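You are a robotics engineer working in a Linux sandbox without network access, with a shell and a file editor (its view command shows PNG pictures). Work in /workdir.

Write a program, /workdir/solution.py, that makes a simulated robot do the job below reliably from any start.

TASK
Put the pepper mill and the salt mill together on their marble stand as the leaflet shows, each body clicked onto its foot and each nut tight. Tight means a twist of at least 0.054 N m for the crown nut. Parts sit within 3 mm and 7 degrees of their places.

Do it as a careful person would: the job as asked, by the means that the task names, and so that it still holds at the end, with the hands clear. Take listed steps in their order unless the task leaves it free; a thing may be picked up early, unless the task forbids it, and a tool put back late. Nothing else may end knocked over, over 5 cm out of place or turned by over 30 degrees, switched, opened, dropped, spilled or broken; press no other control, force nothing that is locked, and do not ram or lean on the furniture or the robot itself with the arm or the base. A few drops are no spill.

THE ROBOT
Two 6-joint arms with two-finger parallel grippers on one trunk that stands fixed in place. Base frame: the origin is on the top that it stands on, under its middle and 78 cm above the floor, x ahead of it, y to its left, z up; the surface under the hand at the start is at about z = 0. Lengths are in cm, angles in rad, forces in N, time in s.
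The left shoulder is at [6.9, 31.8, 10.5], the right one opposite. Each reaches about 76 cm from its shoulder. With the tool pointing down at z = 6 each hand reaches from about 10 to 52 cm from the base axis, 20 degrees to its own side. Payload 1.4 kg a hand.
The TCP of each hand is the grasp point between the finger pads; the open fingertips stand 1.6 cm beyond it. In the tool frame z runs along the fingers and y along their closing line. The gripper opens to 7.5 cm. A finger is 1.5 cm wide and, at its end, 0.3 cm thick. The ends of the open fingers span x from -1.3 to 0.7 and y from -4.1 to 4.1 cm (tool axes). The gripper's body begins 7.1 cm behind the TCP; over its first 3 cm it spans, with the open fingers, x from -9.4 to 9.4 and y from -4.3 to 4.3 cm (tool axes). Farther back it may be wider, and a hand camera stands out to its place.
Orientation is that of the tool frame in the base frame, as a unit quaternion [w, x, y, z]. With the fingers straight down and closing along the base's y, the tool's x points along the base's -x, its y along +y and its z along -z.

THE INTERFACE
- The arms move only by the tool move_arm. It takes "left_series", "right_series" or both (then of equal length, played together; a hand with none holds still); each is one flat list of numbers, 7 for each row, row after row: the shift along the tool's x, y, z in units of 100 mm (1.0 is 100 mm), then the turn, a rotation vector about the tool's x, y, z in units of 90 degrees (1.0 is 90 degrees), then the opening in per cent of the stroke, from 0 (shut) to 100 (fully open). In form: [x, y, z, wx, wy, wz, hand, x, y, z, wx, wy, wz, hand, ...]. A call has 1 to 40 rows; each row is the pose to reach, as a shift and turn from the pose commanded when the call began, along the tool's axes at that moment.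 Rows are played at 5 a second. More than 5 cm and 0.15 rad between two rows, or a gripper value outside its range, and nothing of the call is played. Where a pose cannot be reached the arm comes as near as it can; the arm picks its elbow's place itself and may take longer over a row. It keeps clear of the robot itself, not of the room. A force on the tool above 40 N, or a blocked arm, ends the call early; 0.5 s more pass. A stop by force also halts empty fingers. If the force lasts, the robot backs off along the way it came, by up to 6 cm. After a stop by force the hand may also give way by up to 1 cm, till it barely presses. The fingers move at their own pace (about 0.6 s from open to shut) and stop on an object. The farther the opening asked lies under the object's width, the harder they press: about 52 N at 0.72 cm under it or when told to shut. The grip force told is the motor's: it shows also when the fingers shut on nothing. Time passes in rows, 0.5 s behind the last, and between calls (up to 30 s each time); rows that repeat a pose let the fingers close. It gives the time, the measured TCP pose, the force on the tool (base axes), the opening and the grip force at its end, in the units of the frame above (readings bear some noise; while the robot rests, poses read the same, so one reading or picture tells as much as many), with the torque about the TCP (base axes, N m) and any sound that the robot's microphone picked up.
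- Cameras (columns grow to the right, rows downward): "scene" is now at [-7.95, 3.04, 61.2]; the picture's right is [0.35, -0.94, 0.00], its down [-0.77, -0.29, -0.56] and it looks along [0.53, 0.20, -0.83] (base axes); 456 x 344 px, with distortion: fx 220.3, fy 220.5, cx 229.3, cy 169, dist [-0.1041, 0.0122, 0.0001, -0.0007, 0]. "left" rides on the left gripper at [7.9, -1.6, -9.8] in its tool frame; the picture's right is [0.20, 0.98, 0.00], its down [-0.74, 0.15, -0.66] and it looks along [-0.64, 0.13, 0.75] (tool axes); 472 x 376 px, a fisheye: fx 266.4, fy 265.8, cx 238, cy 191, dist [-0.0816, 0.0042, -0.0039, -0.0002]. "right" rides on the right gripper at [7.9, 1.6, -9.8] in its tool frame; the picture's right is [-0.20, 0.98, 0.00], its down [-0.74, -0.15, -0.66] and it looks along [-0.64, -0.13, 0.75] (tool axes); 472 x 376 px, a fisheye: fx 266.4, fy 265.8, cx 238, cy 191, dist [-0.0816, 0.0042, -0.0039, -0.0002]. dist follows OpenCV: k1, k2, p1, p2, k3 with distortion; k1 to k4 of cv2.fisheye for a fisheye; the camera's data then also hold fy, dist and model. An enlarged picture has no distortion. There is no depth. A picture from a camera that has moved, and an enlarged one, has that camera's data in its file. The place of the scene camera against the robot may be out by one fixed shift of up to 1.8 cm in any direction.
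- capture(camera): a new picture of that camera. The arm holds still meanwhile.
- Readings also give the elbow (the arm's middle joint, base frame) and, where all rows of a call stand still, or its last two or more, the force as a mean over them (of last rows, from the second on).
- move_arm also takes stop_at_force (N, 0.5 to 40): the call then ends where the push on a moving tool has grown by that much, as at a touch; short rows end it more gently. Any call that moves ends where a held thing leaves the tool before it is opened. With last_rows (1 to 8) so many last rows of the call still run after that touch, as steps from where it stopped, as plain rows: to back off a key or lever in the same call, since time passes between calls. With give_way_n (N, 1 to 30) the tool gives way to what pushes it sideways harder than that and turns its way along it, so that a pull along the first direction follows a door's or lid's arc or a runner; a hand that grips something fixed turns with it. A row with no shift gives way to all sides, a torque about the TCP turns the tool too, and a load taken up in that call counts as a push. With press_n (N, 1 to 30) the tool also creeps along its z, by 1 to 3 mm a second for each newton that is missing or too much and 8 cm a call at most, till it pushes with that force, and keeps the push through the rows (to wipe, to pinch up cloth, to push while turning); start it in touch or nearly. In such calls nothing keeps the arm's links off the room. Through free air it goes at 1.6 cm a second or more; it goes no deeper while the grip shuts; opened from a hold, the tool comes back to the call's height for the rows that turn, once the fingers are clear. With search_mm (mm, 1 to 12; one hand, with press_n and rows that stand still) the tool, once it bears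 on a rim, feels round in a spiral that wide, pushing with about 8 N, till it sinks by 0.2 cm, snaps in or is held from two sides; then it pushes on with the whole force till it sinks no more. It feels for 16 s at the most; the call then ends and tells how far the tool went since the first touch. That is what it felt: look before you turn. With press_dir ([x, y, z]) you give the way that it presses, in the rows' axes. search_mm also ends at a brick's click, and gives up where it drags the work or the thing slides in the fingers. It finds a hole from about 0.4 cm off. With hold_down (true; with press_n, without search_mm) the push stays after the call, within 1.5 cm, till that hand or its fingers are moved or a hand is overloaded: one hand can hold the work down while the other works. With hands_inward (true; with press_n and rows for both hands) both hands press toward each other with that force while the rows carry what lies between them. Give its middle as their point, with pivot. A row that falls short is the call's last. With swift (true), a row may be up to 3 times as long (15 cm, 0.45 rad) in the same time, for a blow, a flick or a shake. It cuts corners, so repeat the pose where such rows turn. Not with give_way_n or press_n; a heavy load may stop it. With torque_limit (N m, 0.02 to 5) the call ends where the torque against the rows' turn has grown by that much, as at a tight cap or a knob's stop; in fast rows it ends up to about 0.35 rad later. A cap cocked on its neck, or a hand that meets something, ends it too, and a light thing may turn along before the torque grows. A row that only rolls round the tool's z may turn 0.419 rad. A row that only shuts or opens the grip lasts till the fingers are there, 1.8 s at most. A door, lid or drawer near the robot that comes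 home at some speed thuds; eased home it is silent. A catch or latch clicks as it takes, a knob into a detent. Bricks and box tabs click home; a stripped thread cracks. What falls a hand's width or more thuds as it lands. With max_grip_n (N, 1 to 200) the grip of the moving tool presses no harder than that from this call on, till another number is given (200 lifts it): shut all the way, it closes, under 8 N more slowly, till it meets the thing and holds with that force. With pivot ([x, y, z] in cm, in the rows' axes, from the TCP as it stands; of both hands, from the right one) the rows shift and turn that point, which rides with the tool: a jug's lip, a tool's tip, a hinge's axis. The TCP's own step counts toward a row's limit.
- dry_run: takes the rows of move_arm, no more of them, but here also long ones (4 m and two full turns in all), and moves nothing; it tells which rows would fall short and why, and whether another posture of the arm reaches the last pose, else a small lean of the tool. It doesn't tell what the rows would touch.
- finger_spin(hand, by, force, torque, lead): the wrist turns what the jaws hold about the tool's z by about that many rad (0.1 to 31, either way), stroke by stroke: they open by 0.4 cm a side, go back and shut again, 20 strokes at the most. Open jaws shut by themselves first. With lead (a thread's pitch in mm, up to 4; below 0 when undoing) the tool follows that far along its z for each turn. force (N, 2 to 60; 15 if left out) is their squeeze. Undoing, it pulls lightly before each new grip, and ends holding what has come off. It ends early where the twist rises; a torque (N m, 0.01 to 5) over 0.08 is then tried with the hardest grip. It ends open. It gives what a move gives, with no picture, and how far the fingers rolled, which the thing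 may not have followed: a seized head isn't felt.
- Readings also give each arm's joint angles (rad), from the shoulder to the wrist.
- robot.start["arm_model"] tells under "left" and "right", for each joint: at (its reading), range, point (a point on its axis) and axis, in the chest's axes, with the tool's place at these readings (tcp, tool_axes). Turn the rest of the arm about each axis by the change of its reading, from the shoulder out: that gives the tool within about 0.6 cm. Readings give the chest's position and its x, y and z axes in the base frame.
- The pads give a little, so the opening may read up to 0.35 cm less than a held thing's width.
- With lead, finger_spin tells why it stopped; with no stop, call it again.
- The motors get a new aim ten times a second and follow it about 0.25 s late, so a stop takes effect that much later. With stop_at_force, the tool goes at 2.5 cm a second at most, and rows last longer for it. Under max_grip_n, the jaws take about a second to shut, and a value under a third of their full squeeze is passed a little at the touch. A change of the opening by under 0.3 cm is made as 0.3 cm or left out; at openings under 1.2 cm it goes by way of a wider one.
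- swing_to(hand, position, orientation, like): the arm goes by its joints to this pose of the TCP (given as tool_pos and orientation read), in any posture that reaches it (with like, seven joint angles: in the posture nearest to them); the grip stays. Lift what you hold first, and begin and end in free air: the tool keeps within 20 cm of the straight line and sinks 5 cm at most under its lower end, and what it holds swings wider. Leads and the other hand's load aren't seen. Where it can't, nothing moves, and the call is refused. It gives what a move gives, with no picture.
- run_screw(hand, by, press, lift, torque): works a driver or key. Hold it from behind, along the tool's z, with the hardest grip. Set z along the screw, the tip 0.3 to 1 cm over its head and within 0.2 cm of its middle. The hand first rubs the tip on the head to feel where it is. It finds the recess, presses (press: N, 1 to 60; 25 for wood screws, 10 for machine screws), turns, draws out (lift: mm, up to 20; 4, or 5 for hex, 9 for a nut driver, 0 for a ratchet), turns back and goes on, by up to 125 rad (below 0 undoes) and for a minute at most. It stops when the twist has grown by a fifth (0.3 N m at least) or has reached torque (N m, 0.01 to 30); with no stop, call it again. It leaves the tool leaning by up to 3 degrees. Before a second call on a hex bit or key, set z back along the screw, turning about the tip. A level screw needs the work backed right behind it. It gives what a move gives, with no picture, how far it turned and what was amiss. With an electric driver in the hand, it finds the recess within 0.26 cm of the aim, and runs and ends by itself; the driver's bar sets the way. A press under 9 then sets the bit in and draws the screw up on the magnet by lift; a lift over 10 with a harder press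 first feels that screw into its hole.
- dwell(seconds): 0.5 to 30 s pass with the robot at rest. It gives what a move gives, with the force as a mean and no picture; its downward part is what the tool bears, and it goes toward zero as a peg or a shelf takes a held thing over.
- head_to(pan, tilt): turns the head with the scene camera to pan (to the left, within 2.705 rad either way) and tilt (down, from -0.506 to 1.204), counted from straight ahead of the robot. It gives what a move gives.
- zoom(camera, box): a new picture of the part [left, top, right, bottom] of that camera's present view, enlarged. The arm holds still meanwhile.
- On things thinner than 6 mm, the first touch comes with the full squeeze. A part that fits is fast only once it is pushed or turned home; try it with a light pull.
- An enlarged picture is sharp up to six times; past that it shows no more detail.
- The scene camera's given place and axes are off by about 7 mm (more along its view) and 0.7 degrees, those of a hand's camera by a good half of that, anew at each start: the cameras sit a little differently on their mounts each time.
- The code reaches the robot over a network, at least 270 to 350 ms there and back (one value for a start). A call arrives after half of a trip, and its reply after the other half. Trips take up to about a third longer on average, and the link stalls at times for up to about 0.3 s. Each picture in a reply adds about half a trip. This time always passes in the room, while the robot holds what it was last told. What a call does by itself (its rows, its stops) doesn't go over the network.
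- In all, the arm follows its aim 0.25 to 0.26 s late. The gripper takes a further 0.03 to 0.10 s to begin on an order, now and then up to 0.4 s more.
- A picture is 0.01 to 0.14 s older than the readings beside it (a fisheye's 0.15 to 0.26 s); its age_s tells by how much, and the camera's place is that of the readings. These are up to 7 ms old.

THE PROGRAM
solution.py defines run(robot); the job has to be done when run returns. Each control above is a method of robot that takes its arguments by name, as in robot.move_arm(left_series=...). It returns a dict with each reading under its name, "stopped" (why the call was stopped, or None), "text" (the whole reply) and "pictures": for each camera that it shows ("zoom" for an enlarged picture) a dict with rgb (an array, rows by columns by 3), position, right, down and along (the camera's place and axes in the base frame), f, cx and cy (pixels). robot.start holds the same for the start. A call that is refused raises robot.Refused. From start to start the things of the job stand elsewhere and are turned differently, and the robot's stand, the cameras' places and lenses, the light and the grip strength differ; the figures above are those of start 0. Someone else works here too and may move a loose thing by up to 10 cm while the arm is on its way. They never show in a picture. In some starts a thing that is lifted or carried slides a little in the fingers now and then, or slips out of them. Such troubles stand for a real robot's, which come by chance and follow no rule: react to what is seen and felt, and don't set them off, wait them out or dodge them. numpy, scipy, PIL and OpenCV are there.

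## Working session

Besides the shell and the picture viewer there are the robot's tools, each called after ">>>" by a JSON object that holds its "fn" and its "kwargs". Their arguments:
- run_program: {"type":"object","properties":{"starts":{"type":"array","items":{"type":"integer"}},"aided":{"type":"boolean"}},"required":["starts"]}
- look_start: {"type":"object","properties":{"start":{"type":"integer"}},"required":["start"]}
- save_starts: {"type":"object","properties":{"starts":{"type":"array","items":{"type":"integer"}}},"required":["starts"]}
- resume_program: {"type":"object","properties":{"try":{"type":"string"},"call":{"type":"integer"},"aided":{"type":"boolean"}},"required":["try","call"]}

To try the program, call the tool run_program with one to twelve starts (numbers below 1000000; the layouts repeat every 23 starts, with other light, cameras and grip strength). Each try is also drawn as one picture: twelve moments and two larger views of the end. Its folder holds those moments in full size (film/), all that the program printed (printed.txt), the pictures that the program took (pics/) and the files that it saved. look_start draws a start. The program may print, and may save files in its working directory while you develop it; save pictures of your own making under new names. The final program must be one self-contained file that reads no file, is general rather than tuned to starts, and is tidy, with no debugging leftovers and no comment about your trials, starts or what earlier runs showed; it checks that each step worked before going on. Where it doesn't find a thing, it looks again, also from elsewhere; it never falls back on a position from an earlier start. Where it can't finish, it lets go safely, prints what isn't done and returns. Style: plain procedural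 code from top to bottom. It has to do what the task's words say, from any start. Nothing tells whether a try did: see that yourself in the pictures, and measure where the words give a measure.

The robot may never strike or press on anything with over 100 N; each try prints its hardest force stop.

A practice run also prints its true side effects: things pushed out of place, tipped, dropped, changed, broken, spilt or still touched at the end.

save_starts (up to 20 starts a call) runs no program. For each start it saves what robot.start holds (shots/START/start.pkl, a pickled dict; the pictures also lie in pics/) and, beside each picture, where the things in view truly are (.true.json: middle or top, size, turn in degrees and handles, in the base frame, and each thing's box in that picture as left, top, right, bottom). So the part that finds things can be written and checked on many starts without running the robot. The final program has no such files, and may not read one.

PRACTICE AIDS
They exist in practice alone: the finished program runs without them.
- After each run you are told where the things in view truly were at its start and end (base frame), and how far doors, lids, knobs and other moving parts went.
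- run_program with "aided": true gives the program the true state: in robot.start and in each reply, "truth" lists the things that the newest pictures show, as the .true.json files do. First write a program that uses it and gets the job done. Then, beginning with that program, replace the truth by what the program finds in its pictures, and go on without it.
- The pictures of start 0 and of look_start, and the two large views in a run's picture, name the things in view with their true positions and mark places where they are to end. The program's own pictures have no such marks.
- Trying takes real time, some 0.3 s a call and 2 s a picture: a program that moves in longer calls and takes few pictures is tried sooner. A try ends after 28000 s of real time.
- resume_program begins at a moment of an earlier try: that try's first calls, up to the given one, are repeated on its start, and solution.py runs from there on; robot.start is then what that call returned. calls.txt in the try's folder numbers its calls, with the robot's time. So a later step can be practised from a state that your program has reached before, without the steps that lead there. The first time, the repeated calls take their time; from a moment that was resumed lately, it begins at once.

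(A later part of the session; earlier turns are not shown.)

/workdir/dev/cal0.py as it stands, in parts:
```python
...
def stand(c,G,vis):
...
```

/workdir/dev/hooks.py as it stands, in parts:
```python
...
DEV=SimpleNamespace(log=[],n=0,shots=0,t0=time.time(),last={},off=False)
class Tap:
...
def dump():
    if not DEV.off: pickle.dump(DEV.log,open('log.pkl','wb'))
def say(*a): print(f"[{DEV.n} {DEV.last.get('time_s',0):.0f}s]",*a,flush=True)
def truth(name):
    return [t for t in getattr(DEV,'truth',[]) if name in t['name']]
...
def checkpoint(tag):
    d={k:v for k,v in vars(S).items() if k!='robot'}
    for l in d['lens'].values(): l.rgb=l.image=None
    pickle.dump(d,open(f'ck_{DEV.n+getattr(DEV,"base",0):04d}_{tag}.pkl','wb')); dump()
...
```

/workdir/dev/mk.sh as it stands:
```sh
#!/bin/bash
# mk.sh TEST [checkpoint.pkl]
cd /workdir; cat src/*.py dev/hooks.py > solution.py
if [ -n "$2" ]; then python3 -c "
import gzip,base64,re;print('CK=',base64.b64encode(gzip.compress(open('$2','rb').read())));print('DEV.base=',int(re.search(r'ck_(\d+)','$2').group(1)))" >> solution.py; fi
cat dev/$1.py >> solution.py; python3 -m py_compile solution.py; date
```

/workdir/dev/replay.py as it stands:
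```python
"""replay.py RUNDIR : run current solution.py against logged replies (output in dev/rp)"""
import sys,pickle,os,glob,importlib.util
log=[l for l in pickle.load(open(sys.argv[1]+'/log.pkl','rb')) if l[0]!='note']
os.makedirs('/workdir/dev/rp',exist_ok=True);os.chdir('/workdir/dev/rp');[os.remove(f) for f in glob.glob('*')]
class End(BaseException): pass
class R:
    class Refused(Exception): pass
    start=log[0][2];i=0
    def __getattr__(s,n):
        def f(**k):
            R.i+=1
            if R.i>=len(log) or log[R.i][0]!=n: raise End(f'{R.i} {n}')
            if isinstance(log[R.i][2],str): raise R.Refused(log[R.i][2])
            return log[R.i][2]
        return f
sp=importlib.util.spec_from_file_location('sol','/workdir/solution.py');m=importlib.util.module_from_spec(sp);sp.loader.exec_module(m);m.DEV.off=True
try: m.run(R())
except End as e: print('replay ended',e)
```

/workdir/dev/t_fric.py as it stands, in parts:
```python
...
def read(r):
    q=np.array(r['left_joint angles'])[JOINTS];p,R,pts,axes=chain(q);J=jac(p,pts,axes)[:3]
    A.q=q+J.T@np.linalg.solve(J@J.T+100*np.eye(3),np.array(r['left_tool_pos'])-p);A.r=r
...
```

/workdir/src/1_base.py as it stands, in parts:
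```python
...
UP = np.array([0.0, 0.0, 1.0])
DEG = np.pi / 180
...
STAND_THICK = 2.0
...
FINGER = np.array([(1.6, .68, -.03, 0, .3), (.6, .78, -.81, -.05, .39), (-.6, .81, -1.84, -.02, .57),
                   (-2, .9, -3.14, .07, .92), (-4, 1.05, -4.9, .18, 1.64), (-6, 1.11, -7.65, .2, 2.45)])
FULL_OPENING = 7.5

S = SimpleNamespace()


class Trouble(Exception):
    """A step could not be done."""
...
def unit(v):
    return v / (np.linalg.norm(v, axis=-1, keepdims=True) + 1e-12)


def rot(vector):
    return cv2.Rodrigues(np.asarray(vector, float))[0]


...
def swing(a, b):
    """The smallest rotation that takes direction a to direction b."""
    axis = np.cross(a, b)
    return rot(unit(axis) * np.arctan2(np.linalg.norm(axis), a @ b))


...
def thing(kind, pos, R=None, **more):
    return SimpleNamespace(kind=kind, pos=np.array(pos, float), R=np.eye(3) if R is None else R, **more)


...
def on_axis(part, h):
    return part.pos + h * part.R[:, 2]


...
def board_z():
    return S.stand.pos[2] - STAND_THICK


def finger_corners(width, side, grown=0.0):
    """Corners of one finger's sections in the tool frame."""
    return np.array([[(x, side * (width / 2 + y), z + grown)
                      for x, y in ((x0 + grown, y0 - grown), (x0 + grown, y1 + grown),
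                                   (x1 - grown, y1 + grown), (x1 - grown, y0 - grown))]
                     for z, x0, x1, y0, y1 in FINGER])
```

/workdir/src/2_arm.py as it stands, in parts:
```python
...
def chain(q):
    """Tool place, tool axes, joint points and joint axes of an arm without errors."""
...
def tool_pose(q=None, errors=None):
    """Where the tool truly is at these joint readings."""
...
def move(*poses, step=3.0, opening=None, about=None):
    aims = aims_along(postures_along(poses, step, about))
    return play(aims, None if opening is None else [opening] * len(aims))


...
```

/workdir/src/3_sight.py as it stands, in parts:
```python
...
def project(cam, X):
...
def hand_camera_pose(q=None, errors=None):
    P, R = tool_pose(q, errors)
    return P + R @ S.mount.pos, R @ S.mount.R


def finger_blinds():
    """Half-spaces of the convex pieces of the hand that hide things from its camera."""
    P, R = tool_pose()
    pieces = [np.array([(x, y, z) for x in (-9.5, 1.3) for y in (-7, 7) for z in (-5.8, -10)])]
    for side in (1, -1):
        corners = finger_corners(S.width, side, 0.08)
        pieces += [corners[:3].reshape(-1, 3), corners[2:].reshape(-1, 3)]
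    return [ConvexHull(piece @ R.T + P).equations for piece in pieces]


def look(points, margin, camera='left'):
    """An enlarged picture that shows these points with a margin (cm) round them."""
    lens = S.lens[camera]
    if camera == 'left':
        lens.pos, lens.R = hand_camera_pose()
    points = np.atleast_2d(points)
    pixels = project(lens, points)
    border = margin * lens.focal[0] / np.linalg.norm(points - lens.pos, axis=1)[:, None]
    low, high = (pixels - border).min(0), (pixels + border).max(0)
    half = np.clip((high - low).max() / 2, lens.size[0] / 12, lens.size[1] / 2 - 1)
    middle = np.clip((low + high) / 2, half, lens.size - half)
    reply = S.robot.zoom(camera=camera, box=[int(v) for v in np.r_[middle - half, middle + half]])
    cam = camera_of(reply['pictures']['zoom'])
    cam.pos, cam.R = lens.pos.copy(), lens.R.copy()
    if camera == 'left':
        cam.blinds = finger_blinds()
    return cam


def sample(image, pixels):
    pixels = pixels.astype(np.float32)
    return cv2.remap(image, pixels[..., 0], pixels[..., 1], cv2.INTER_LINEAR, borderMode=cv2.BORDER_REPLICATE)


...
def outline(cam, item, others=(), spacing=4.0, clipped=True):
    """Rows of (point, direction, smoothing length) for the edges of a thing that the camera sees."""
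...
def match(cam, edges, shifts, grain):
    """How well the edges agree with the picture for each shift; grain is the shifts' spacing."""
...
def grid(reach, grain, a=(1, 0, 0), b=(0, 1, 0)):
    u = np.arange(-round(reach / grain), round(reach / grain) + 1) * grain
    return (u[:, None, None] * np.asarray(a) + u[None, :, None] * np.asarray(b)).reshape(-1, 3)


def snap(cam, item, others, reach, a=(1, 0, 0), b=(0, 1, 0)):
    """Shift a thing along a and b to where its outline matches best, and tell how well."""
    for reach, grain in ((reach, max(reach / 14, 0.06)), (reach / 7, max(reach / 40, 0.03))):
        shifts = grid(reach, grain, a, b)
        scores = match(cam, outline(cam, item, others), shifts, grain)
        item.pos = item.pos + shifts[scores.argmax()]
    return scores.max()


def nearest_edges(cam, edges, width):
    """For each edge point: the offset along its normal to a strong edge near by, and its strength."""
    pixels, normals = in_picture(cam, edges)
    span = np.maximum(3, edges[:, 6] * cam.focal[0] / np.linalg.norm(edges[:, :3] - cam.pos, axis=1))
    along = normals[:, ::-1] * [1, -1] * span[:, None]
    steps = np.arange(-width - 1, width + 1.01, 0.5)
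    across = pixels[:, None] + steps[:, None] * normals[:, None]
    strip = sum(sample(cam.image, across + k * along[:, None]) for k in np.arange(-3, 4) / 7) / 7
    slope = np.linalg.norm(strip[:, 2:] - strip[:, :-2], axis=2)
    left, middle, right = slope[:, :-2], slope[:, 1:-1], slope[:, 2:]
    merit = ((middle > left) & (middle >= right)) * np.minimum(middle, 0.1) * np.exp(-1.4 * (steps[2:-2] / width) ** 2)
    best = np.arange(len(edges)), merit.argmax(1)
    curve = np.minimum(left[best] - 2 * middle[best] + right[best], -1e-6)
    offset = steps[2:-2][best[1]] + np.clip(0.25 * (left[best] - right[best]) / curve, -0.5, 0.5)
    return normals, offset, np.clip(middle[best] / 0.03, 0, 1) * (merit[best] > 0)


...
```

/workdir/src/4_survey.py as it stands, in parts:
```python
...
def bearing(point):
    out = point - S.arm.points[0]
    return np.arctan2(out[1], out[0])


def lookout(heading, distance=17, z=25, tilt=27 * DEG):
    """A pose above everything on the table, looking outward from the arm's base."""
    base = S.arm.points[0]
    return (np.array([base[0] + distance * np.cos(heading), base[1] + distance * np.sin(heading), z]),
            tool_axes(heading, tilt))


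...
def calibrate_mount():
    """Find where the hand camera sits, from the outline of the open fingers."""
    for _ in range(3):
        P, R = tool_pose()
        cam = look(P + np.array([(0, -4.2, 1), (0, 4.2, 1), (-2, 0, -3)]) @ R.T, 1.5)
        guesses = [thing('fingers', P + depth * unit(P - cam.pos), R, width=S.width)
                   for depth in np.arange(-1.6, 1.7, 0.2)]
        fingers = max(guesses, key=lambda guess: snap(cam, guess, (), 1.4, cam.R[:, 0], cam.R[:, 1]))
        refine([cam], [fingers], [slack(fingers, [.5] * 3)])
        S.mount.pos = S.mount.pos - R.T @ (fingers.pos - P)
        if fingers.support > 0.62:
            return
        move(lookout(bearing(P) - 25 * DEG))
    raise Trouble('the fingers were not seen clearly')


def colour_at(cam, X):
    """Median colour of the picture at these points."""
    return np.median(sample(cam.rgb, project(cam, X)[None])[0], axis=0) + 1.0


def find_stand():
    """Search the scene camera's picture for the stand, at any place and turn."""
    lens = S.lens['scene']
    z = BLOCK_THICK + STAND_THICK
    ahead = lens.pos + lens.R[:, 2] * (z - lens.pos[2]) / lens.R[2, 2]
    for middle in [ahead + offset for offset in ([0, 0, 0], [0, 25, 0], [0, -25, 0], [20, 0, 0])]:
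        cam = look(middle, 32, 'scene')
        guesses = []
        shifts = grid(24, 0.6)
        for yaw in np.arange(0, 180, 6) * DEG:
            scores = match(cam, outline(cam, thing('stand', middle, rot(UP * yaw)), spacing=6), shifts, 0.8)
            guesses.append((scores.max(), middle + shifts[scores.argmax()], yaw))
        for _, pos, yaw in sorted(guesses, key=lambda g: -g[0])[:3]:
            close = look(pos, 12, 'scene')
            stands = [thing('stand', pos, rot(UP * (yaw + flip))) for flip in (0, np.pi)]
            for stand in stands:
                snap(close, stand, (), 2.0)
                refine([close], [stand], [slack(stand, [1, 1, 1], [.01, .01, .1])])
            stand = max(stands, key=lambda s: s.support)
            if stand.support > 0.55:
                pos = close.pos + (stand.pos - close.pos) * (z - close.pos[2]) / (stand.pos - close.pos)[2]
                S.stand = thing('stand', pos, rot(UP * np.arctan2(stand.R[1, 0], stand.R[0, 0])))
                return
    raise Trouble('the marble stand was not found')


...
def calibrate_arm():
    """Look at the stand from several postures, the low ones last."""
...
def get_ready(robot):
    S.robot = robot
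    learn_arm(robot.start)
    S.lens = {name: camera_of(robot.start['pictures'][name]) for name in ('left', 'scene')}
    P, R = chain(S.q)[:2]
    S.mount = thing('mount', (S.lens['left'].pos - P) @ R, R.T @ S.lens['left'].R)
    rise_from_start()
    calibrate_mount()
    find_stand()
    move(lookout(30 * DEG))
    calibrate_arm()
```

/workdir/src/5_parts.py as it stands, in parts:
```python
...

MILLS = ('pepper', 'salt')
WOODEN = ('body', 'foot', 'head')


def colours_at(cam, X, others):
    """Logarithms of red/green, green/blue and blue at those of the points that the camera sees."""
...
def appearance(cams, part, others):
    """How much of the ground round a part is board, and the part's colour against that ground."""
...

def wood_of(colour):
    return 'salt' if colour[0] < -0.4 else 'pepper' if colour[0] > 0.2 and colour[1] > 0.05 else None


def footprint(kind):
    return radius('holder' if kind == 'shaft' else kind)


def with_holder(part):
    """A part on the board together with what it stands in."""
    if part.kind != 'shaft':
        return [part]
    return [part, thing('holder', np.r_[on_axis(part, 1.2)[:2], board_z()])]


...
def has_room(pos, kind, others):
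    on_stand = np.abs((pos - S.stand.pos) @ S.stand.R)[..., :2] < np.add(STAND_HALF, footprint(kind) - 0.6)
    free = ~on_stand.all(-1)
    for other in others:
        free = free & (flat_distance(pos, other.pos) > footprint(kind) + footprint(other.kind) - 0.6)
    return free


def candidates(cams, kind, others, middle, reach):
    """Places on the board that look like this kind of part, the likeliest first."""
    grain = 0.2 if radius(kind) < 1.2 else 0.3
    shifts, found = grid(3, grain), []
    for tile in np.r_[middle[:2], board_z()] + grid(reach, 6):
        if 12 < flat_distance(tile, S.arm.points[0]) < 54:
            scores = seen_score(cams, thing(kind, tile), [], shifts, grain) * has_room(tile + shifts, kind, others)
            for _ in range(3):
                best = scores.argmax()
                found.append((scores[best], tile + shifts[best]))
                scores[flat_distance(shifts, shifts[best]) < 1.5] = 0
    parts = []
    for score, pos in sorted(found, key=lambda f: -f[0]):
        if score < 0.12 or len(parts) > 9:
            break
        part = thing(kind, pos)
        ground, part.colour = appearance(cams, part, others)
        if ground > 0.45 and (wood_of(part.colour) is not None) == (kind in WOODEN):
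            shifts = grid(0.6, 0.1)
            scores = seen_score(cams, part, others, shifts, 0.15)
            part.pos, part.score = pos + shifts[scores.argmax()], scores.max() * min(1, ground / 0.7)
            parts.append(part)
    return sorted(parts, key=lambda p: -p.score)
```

```bash
cd /workdir; python3 - <<'E'
p='src/1_base.py';s=open(p).read()
s=s.replace('''FULL_OPENING = 7.5
''','''FULL_OPENING = 7.5
TIP = np.array([0.33, 0, 1.6])

MILLS = ('pepper', 'salt')
WOODEN = ('body', 'foot', 'head')
''')
s=s.replace('''                     for z, x0, x1, y0, y1 in FINGER])
''','''                     for z, x0, x1, y0, y1 in FINGER])


def box(xs, ys, zs):
    return np.array([(x, y, z) for x in xs for y in ys for z in zs], float)


def hand_pieces(width):
    """Corners of the hand's convex pieces in the tool frame: fingers, palm, camera stalk, camera."""
    pieces = []
    for side in (1, -1):
        corners = finger_corners(width, side, 0.06)
        pieces += [corners[:3].reshape(-1, 3), corners[2:].reshape(-1, 3)]
    return pieces + [box((-9.5, 1.3), (-5.5, 5.5), (-6.8, -14)), box((1, 7), (-3, 1), (-9, -13)),
                     box((6, 9.5), (-3.6, .4), (-7.1, -12))]


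def half_spaces(corners):
    return np.unique(ConvexHull(corners).equations.round(4), axis=0)
''')
open(p,'w').write(s)

p='src/3_sight.py';s=open(p).read()
a=s.index("def finger_blinds():");b=s.index("def look(")
s=s[:a]+'''def blinds_for(camera):
    """Half-spaces of the convex pieces of the arm that hide things from a camera."""
    P, R = tool_pose()
    pieces = [piece @ R.T + P for piece in hand_pieces(S.width)]
    if camera == 'left':
        return [half_spaces(piece) for piece in pieces[:-2]]
    joints, cube = [*chain(S.q)[2][1:], P + R @ [-4.4, 0, -12]], box(*[(-3.5, 3.5)] * 3)
    pieces += [np.vstack([a + cube, b + cube]) for a, b in zip(joints, joints[1:])]
    return [half_spaces(piece) for piece in pieces]


'''+s[b:]
s=s.replace('''    cam.pos, cam.R = lens.pos.copy(), lens.R.copy()
    if camera == 'left':
        cam.blinds = finger_blinds()
''','''    cam.pos, cam.R, cam.blinds = lens.pos.copy(), lens.R.copy(), blinds_for(camera)
''')
a=s.index("def snap(");b=s.index("def nearest_edges")
s=s[:a]+'''def best_shift(cam, items, others, reach, axes):
    """The shift along two axes at which the items' outlines match best, and how well they do."""
    others = items + [o for o in others if not any(o is item for item in items)]
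    edges, shift = np.vstack([outline(cam, item, others) for item in items]), np.zeros(3)
    for span, grain in ((reach, max(reach / 14, 0.04)), (reach / 7, max(reach / 40, 0.02))):
        shifts = shift + grid(span, grain, axes[:, 0], axes[:, 1])
        scores = match(cam, edges, shifts, grain) * (1 - 0.1 * (shifts ** 2).sum(1) / reach ** 2)
        shift = shifts[scores.argmax()]
    return shift, scores.max()


def snap(cam, item, others, reach, axes=np.eye(3)):
    shift, score = best_shift(cam, [item], others, reach, axes)
    item.pos = item.pos + shift
    return score


'''+s[b:]
open(p,'w').write(s)

p='src/4_survey.py';s=open(p).read()
s=s.replace("snap(cam, guess, (), 1.4, cam.R[:, 0], cam.R[:, 1])","snap(cam, guess, (), 1.4, cam.R)")
s=s.replace('''def colour_at(cam, X):
    """Median colour of the picture at these points."""
    return np.median(sample(cam.rgb, project(cam, X)[None])[0], axis=0) + 1.0


''','')
s=s.replace('''                S.stand = thing('stand', pos, rot(UP * np.arctan2(stand.R[1, 0], stand.R[0, 0])))
                return
''','''                S.stand = thing('stand', pos, rot(UP * np.arctan2(stand.R[1, 0], stand.R[0, 0])))
                return stand.pos
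''')
s=s.replace('''    find_stand()
    move(lookout(30 * DEG))
    calibrate_arm()
''','''    seen = find_stand()
    move(lookout(30 * DEG))
    calibrate_arm()
    S.lens['scene'].pos = S.lens['scene'].pos + S.stand.pos - seen
''')
s=s.replace('''    S.robot = robot
    learn_arm''','''    S.robot, S.parts, S.holders, S.held = robot, {}, [], None
    learn_arm''')
open(p,'w').write(s)

p='src/5_parts.py';s=open(p).read()
s=s.replace('''MILLS = ('pepper', 'salt')
WOODEN = ('body', 'foot', 'head')


''','')
a=s.index("def wood_of(");b=s.index("def footprint")
s=s[:a]+'''def mills_for(kind, colour):
    """The mills that a part of this colour may belong to."""
    wood = ['salt'] if colour[0] < -0.4 else ['pepper'] if colour[0] > 0.17 and colour[1] > 0.05 else []
    if kind in WOODEN:
        return wood
    if wood or colour[1] > (0.08 if kind == 'ring' else -0.08):
        return []
    if kind in ('ring', 'shaft'):
        return ['salt' if colour[2] > 0.2 else 'pepper']
    return list(MILLS)


'''+s[b:]
s=s.replace('''        ground, part.colour = appearance(cams, part, others)
        if ground > 0.45 and (wood_of(part.colour) is not None) == (kind in WOODEN):
''','''        ground, part.colour = appearance(cams, part, others)
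        if ground > 0.45 and mills_for(kind, part.colour):
''').replace("def candidates(cams, kind, others, middle, reach):","def candidates(cams, kind, others):").replace("np.r_[middle[:2], board_z()] + grid(reach, 6)","np.r_[S.stand.pos[:2], board_z()] + grid(42, 6)")
s+='''

def find_lean(cams, shaft, others, reach):
    """Turn a shaft about its lower end to where its rod is seen."""
    leans, pivot = grid(reach, reach / 14), on_axis(shaft, 1.0)
    scores = np.zeros(len(leans))
    for cam in cams:
        edges = outline(cam, shaft, others, 2)
        for h in np.arange(4, 14, 1.5):
            piece = edges[np.abs((edges[:, :3] - shaft.pos) @ shaft.R[:, 2] - h) < 0.75]
            scores += match(cam, piece, leans * (h - 1), max(0.08, reach / 14 * h))
    best = leans[(scores * (1 - 0.1 * (leans ** 2).sum(1) / reach ** 2)).argmax()]
    shaft.R = swing(shaft.R[:, 2], unit(shaft.R[:, 2] + best)) @ shaft.R
    shaft.pos = pivot - shaft.R[:, 2]


def things(but=None):
    """Everything that stands on the board or the stand."""
    return [t for t in [*S.parts.values(), *S.holders] if t is not but and t is not S.held]


def survey():
    """Look over the whole board and find the parts that are still loose."""
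    S.parts = {key: part for key, part in S.parts.items() if part.fitted}
    cams = []
    for turn in np.arange(-48, 61, 18) * DEG:
        move(lookout(bearing(S.stand.pos) + turn, 16, 22.5, 21 * DEG))
        eye, axes = hand_camera_pose()
        cams.append(look(eye + axes @ [0, -4, 30], 15))
    before = S.stand.pos + box((-6, -7, -8), range(-8, 9), [-STAND_THICK]) @ S.stand.R.T
    S.board_colour = np.median(np.vstack([colours_at(cam, before, things()) for cam in cams]), axis=0)[:2]
    for kind in ('body', 'foot', 'head', 'ring', 'shaft', 'spring', 'nut'):
        if all((mill, kind) in S.parts for mill in MILLS):
            continue
        for part in candidates(cams, kind, things()):
            mills = [mill for mill in mills_for(kind, part.colour) if (mill, kind) not in S.parts]
            if mills and has_room(part.pos, kind, things()):
                part.mill, part.fitted = mills[0], False
                S.parts[part.mill, kind] = part
                if kind == 'shaft':
                    S.holders.append(with_holder(part)[1])
                    find_lean(cams + [look(on_axis(part, 7), 8, 'scene')], part, things(), 0.28)
'''
open(p,'w').write(s)
E
cat > dev/t_sur.py <<'E'
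def report():
    ts=[t for t in truth('stand')];T=np.array(ts[0]['centre']) if ts else 0
    for k,p in S.parts.items(): print(k,(p.pos-S.stand.pos+[39.5,30.2,5.6]),p.R[:2,2]/DEG,round(p.score,2),p.colour)
def run(robot):
    try:
        DEV.quiet=True
        get_ready(Tap(robot));say('mount',S.mount.pos,'stand',S.stand.pos,len(S.sights))
        checkpoint('cal')
        survey();say('survey',len(S.parts))
        T={'body':[(43.5,51.2),(43.5,15)],'foot':[(35,51.2),(26.5,15.7)],'head':[(43.5,59.4),(35,59.4)],'ring':[(26,59.7),(26.5,24.7)],'shaft':[(44.5,43.8),(35.7,15)],'spring':[(28.5,53.7),(28.5,48.2)],'nut':[(23.3,53.7),(23.3,48.2)]}
        out=''
        for (m,k),p in S.parts.items():
            rel=p.pos[:2]-S.stand.pos[:2]+[39.5,30.2];e=min(np.linalg.norm(rel-x) for x in (T[k] if k in('spring','nut') else [T[k][MILLS.index(m)]]))
            out+=f'{m[0]}{k} {e:.1f}/{p.score:.2f}'+(f' {p.colour[2]:.1f}' if k in('ring','shaft') else '')+(f' {(p.R[:2,2]/DEG).round()}' if k=='shaft' else '')+'; '
        print(out)
        checkpoint('sur')
    finally: dump()
E
dev/mk.sh t_sur; python3 dev/replay.py runs/009_start8 2>&1 | tail -5
```

```text
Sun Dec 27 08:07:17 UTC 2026
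[23 46s] mount [  8.04  -1.57 -10.65] stand [38.49 20.06  5.74] 8
replay ended 32 move_arm
```

>>> {"fn": "run_program", "kwargs": {"starts": [0,3,13,2]}}

```text
start 0: the program ran to its end; ended at 124 s after 52 calls; force stops 0; side effects: none; picture: runs/010_start0/film.png
truly, at the start (base frame, cm): pepper mill foot middle [35.0, 51.2, 4.6], turned -90.0 degrees; silver cone shaft middle [44.5, 43.9, 10.6], turned -91.0 degrees; silver burr ring middle [26.0, 59.7, 4.9], turned -90.0 degrees; mill spring middle [28.5, 53.7, 5.0], turned -90.0 degrees; pepper mill head middle [43.5, 59.4, 5.3], turned -90.0 degrees; salt mill foot middle [26.5, 15.7, 4.6], turned -90.0 degrees; white cone shaft middle [35.7, 15.0, 10.6], turned -90.0 degrees; white burr ring middle [26.5, 24.7, 4.9], turned -90.0 degrees; mill spring middle [28.5, 48.2, 5.0], turned -90.0 degrees; salt mill head middle [35.0, 59.4, 5.3], turned -90.0 degrees; pepper mill body middle [43.5, 51.2, 7.7], turned -90.0 degrees; crown nut middle [23.3, 53.7, 4.4], turned -90.0 degrees; salt mill body middle [43.5, 15.0, 7.7], turned -90.0 degrees; crown nut middle [23.3, 48.2, 4.4], turned -90.0 degrees; potato piece middle [40.7, -33.4, 3.4], turned -87.0 degrees; potato piece middle [45.7, -33.1, 3.7], turned -82.0 degrees
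truly, at the end (base frame, cm): pepper mill foot middle [35.0, 51.2, 4.6], turned -90.0 degrees; silver cone shaft middle [44.5, 43.9, 10.6], turned -91.0 degrees; silver burr ring middle [26.0, 59.7, 4.9], turned -90.0 degrees; mill spring middle [28.5, 53.7, 5.0], turned -90.0 degrees; pepper mill head middle [43.5, 59.4, 5.3], turned -90.0 degrees; salt mill foot middle [26.5, 15.7, 4.6], turned -90.0 degrees; white cone shaft middle [35.7, 15.0, 10.6], turned -90.0 degrees; white burr ring middle [26.5, 24.7, 4.9], turned -90.0 degrees; mill spring middle [28.5, 48.2, 5.0], turned -90.0 degrees; salt mill head middle [35.0, 59.4, 5.3], turned -90.0 degrees; pepper mill body middle [43.5, 51.2, 7.7], turned -90.0 degrees; crown nut middle [23.3, 53.7, 4.4], turned -90.0 degrees; salt mill body middle [43.5, 15.0, 7.7], turned -90.0 degrees; crown nut middle [23.3, 48.2, 4.4], turned -90.0 degrees; potato piece middle [40.7, -33.4, 3.4], turned -87.0 degrees; potato piece middle [45.7, -33.1, 3.7], turned -82.0 degrees
[36 72s] mount [ 7.55 -1.21 -9.48] stand [39.07 29.57  5.76] 8
[52 92s] survey 14
sbody 0.4/0.33; pbody 1.1/0.31; sfoot 0.3/0.47; pfoot 0.4/0.41; phead 0.4/0.37; shead 0.3/0.36; sring 0.3/0.59 0.8; pring 0.7/0.45 -0.5; sshaft 0.1/0.31 0.8 [3. 0.]; pshaft 0.3/0.30 -0.3 [1. 0.]; pspring 0.4/0.34; sspring 0.3/0.34; pnut 0.4/0.38; snut 0.3/0.36;

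start 3: the program ran to its end; ended at 122 s after 52 calls; force stops 0; side effects: none; picture: runs/010_start3/film.png
truly, at the start (base frame, cm): pepper mill foot middle [35.0, 51.2, 4.6], turned -90.0 degrees; silver cone shaft middle [44.5, 43.8, 10.6], turned -90.0 degrees; silver burr ring middle [26.0, 59.7, 4.9], turned -90.0 degrees; mill spring middle [28.5, 53.7, 5.0], turned -90.0 degrees; pepper mill head middle [43.5, 59.4, 5.3], turned -90.0 degrees; salt mill foot middle [26.5, 15.7, 4.6], turned -90.0 degrees; white cone shaft middle [35.7, 15.0, 10.6], turned -90.0 degrees; white burr ring middle [26.5, 24.7, 4.9], turned -90.0 degrees; mill spring middle [28.5, 48.2, 5.0], turned -90.0 degrees; salt mill head middle [35.0, 59.4, 5.3], turned -90.0 degrees; pepper mill body middle [43.5, 51.2, 7.7], turned -90.0 degrees; crown nut middle [23.3, 53.7, 4.4], turned -90.0 degrees; salt mill body middle [43.5, 15.0, 7.7], turned -90.0 degrees; crown nut middle [23.3, 48.2, 4.4], turned -90.0 degrees; potato piece middle [40.7, -33.4, 3.4], turned -87.0 degrees; potato piece middle [45.7, -33.1, 3.7], turned -82.0 degrees
truly, at the end (base frame, cm): pepper mill foot middle [35.0, 51.2, 4.6], turned -90.0 degrees; silver cone shaft middle [44.5, 43.8, 10.6], turned -90.0 degrees; silver burr ring middle [26.0, 59.7, 4.9], turned -90.0 degrees; mill spring middle [28.5, 53.7, 5.0], turned -90.0 degrees; pepper mill head middle [43.5, 59.4, 5.3], turned -90.0 degrees; salt mill foot middle [26.5, 15.7, 4.6], turned -90.0 degrees; white cone shaft middle [35.7, 15.0, 10.6], turned -90.0 degrees; white burr ring middle [26.5, 24.7, 4.9], turned -90.0 degrees; mill spring middle [28.5, 48.2, 5.0], turned -90.0 degrees; salt mill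 head middle [35.0, 59.4, 5.3], turned -90.0 degrees; pepper mill body middle [43.5, 51.2, 7.7], turned -90.0 degrees; crown nut middle [23.3, 53.7, 4.4], turned -90.0 degrees; salt mill body middle [43.5, 15.0, 7.7], turned -90.0 degrees; crown nut middle [23.3, 48.2, 4.4], turned -90.0 degrees; potato piece middle [40.7, -33.4, 3.4], turned -87.0 degrees; potato piece middle [45.7, -33.1, 3.7], turned -82.0 degrees
[36 69s] mount [ 7.78 -2.07 -9.63] stand [40.32 30.42  5.72] 8
[52 90s] survey 14
pbody 0.7/0.35; sbody 0.4/0.30; sfoot 0.2/0.40; pfoot 0.4/0.37; shead 0.6/0.38; phead 0.5/0.36; sring 0.2/0.43 0.5; pring 0.5/0.42 -0.5; sshaft 0.2/0.29 0.8 [ 2. -1.]; pshaft 0.6/0.25 -0.2 [-13.  -8.]; pspring 0.3/0.31; sspring 0.4/0.29; pnut 0.3/0.40; snut 0.1/0.37;

start 13: the program ran to its end; ended at 111 s after 51 calls; force stops 0; side effects: none; picture: runs/010_start13/film.png
truly, at the start (base frame, cm): pepper mill foot middle [35.0, 46.2, 4.6], turned -90.0 degrees; silver cone shaft middle [44.5, 40.3, 10.7], turned -90.0 degrees; silver burr ring middle [26.0, 54.7, 4.9], turned -90.0 degrees; mill spring middle [28.5, 48.7, 5.0], turned -90.0 degrees; pepper mill head middle [43.5, 54.4, 5.3], turned -90.0 degrees; salt mill foot middle [26.5, 10.7, 4.6], turned -90.0 degrees; white cone shaft middle [35.7, 10.0, 10.6], turned -90.0 degrees; white burr ring middle [26.5, 19.7, 4.9], turned -90.0 degrees; mill spring middle [28.5, 43.2, 5.0], turned -90.0 degrees; salt mill head middle [35.0, 54.4, 5.3], turned -90.0 degrees; pepper mill body middle [43.5, 46.2, 7.7], turned -90.0 degrees; crown nut middle [23.3, 48.7, 4.4], turned -90.0 degrees; salt mill body middle [43.5, 10.0, 7.7], turned -90.0 degrees; crown nut middle [23.3, 43.2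, 4.4], turned -90.0 degrees; butter wrapper middle [38.0, -26.1, 3.1], its own corners [[36.8, -24.0, 3.0], [35.9, -27.3, 3.1], [39.1, -28.2, 3.1], [40.0, -24.9, 3.0]], 100% lying open; small glass bowl middle [38.1, -25.9, 2.1], turned -90.0 degrees
truly, at the end (base frame, cm): pepper mill foot middle [35.0, 46.2, 4.6], turned -90.0 degrees; silver cone shaft middle [44.5, 40.3, 10.7], turned -90.0 degrees; silver burr ring middle [26.0, 54.7, 4.9], turned -90.0 degrees; mill spring middle [28.5, 48.7, 5.0], turned -90.0 degrees; pepper mill head middle [43.5, 54.4, 5.3], turned -90.0 degrees; salt mill foot middle [26.5, 10.7, 4.6], turned -90.0 degrees; white cone shaft middle [35.7, 10.0, 10.6], turned -90.0 degrees; white burr ring middle [26.5, 19.7, 4.9], turned -90.0 degrees; mill spring middle [28.5, 43.2, 5.0], turned -90.0 degrees; salt mill head middle [35.0, 54.4, 5.3], turned -90.0 degrees; pepper mill body middle [43.5, 46.2, 7.7], turned -90.0 degrees; crown nut middle [23.3, 48.7, 4.4], turned -90.0 degrees; salt mill body middle [43.5, 10.0, 7.7], turned -90.0 degrees; crown nut middle [23.3, 43.2, 4.4], turned -90.0 degrees; butter wrapper middle [38.0, -26.1, 3.1], its own corners [[36.8, -24.0, 3.0], [35.9, -27.3, 3.1], [39.1, -28.2, 3.1], [40.0, -24.9, 3.0]], 100% lying open; small glass bowl middle [38.1, -25.9, 2.1], turned -90.0 degrees
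[35 61s] mount [ 7.49 -1.14 -9.21] stand [40.   25.64  5.69] 8
[51 81s] survey 14
pbody 1.0/0.30; sbody 0.9/0.30; sfoot 0.4/0.43; pfoot 0.6/0.43; shead 0.4/0.35; phead 1.5/0.33; pring 0.5/0.48 -0.6; sring 0.2/0.42 0.6; pshaft 0.8/0.27 -0.3 [-8.  9.]; sshaft 0.2/0.25 0.7 [ 9. -3.]; pspring 0.3/0.38; sspring 0.4/0.36; pnut 0.3/0.41; snut 0.2/0.37;

start 2: the program ran to its end; ended at 106 s after 43 calls; force stops 0; side effects: none; picture: runs/010_start2/film.png
truly, at the start (base frame, cm): pepper mill foot middle [30.0, 56.2, 4.6], turned -90.0 degrees; silver cone shaft middle [39.5, 48.8, 10.6], turned -90.0 degrees; silver burr ring middle [21.0, 64.7, 4.9], turned -90.0 degrees; mill spring middle [23.5, 58.7, 5.0], turned -90.0 degrees; pepper mill head middle [38.5, 64.4, 5.3], turned -90.0 degrees; salt mill foot middle [21.5, 20.7, 4.6], turned -90.0 degrees; white cone shaft middle [30.7, 20.0, 10.6], turned -90.0 degrees; white burr ring middle [21.5, 29.7, 4.9], turned -90.0 degrees; salt mill head middle [30.0, 64.4, 5.3], turned -90.0 degrees; pepper mill body middle [38.5, 56.2, 7.7], turned -90.0 degrees; salt mill body middle [38.5, 20.0, 7.7], turned -90.0 degrees; crown nut middle [18.3, 53.2, 4.4], turned -90.0 degrees; potato piece middle [40.7, -28.1, 3.7], turned -82.0 degrees; potato piece middle [41.1, -32.0, 3.9], turned -90.0 degrees; potato piece middle [38.3, -32.7, 3.3], turned -90.0 degrees; wooden bowl middle [36.8, -32.9, 4.2], turned -90.0 degrees
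truly, at the end (base frame, cm): pepper mill foot middle [30.0, 56.2, 4.6], turned -90.0 degrees; silver cone shaft middle [39.5, 48.8, 10.6], turned -90.0 degrees; pepper mill head middle [38.5, 64.4, 5.3], turned -90.0 degrees; salt mill foot middle [21.5, 20.7, 4.6], turned -90.0 degrees; white cone shaft middle [30.7, 20.0, 10.6], turned -90.0 degrees; white burr ring middle [21.5, 29.7, 4.9], turned -90.0 degrees; salt mill head middle [30.0, 64.4, 5.3], turned -90.0 degrees; pepper mill body middle [38.5, 56.2, 7.7], turned -90.0 degrees; salt mill body middle [38.5, 20.0, 7.7], turned -90.0 degrees; potato piece middle [40.7, -28.1, 3.7], turned -82.0 degrees; potato piece middle [41.1, -32.0, 3.9], turned -90.0 degrees; potato piece middle [38.3, -32.7, 3.3], turned -90.0 degrees; wooden bowl middle [36.8, -32.9, 4.2], turned -90.0 degrees; potato piece middle [35.7, -28.4, 3.4], turned -87.0 degrees; potato piece middle [37.2, -30.7, 2.9], turned -97.0 degrees; potato piece middle [41.9, -25.8, 2.5], turned -91.0 degrees
[27 54s] mount [ 7.79 -1.21 -9.76] stand [33.83 34.61  5.65] 8
[43 74s] survey 14
pbody 0.4/0.30; sbody 0.3/0.27; pfoot 0.3/0.46; sfoot 0.4/0.42; phead 0.3/0.39; shead 0.5/0.33; pring 0.6/0.47 -0.6; sring 0.4/0.40 0.7; pshaft 0.2/0.34 -0.3 [5. 1.]; sshaft 0.4/0.34 0.9 [8. 0.]; pspring 0.3/0.46; sspring 0.2/0.37; pnut 0.4/0.42; snut 0.2/0.42;
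```

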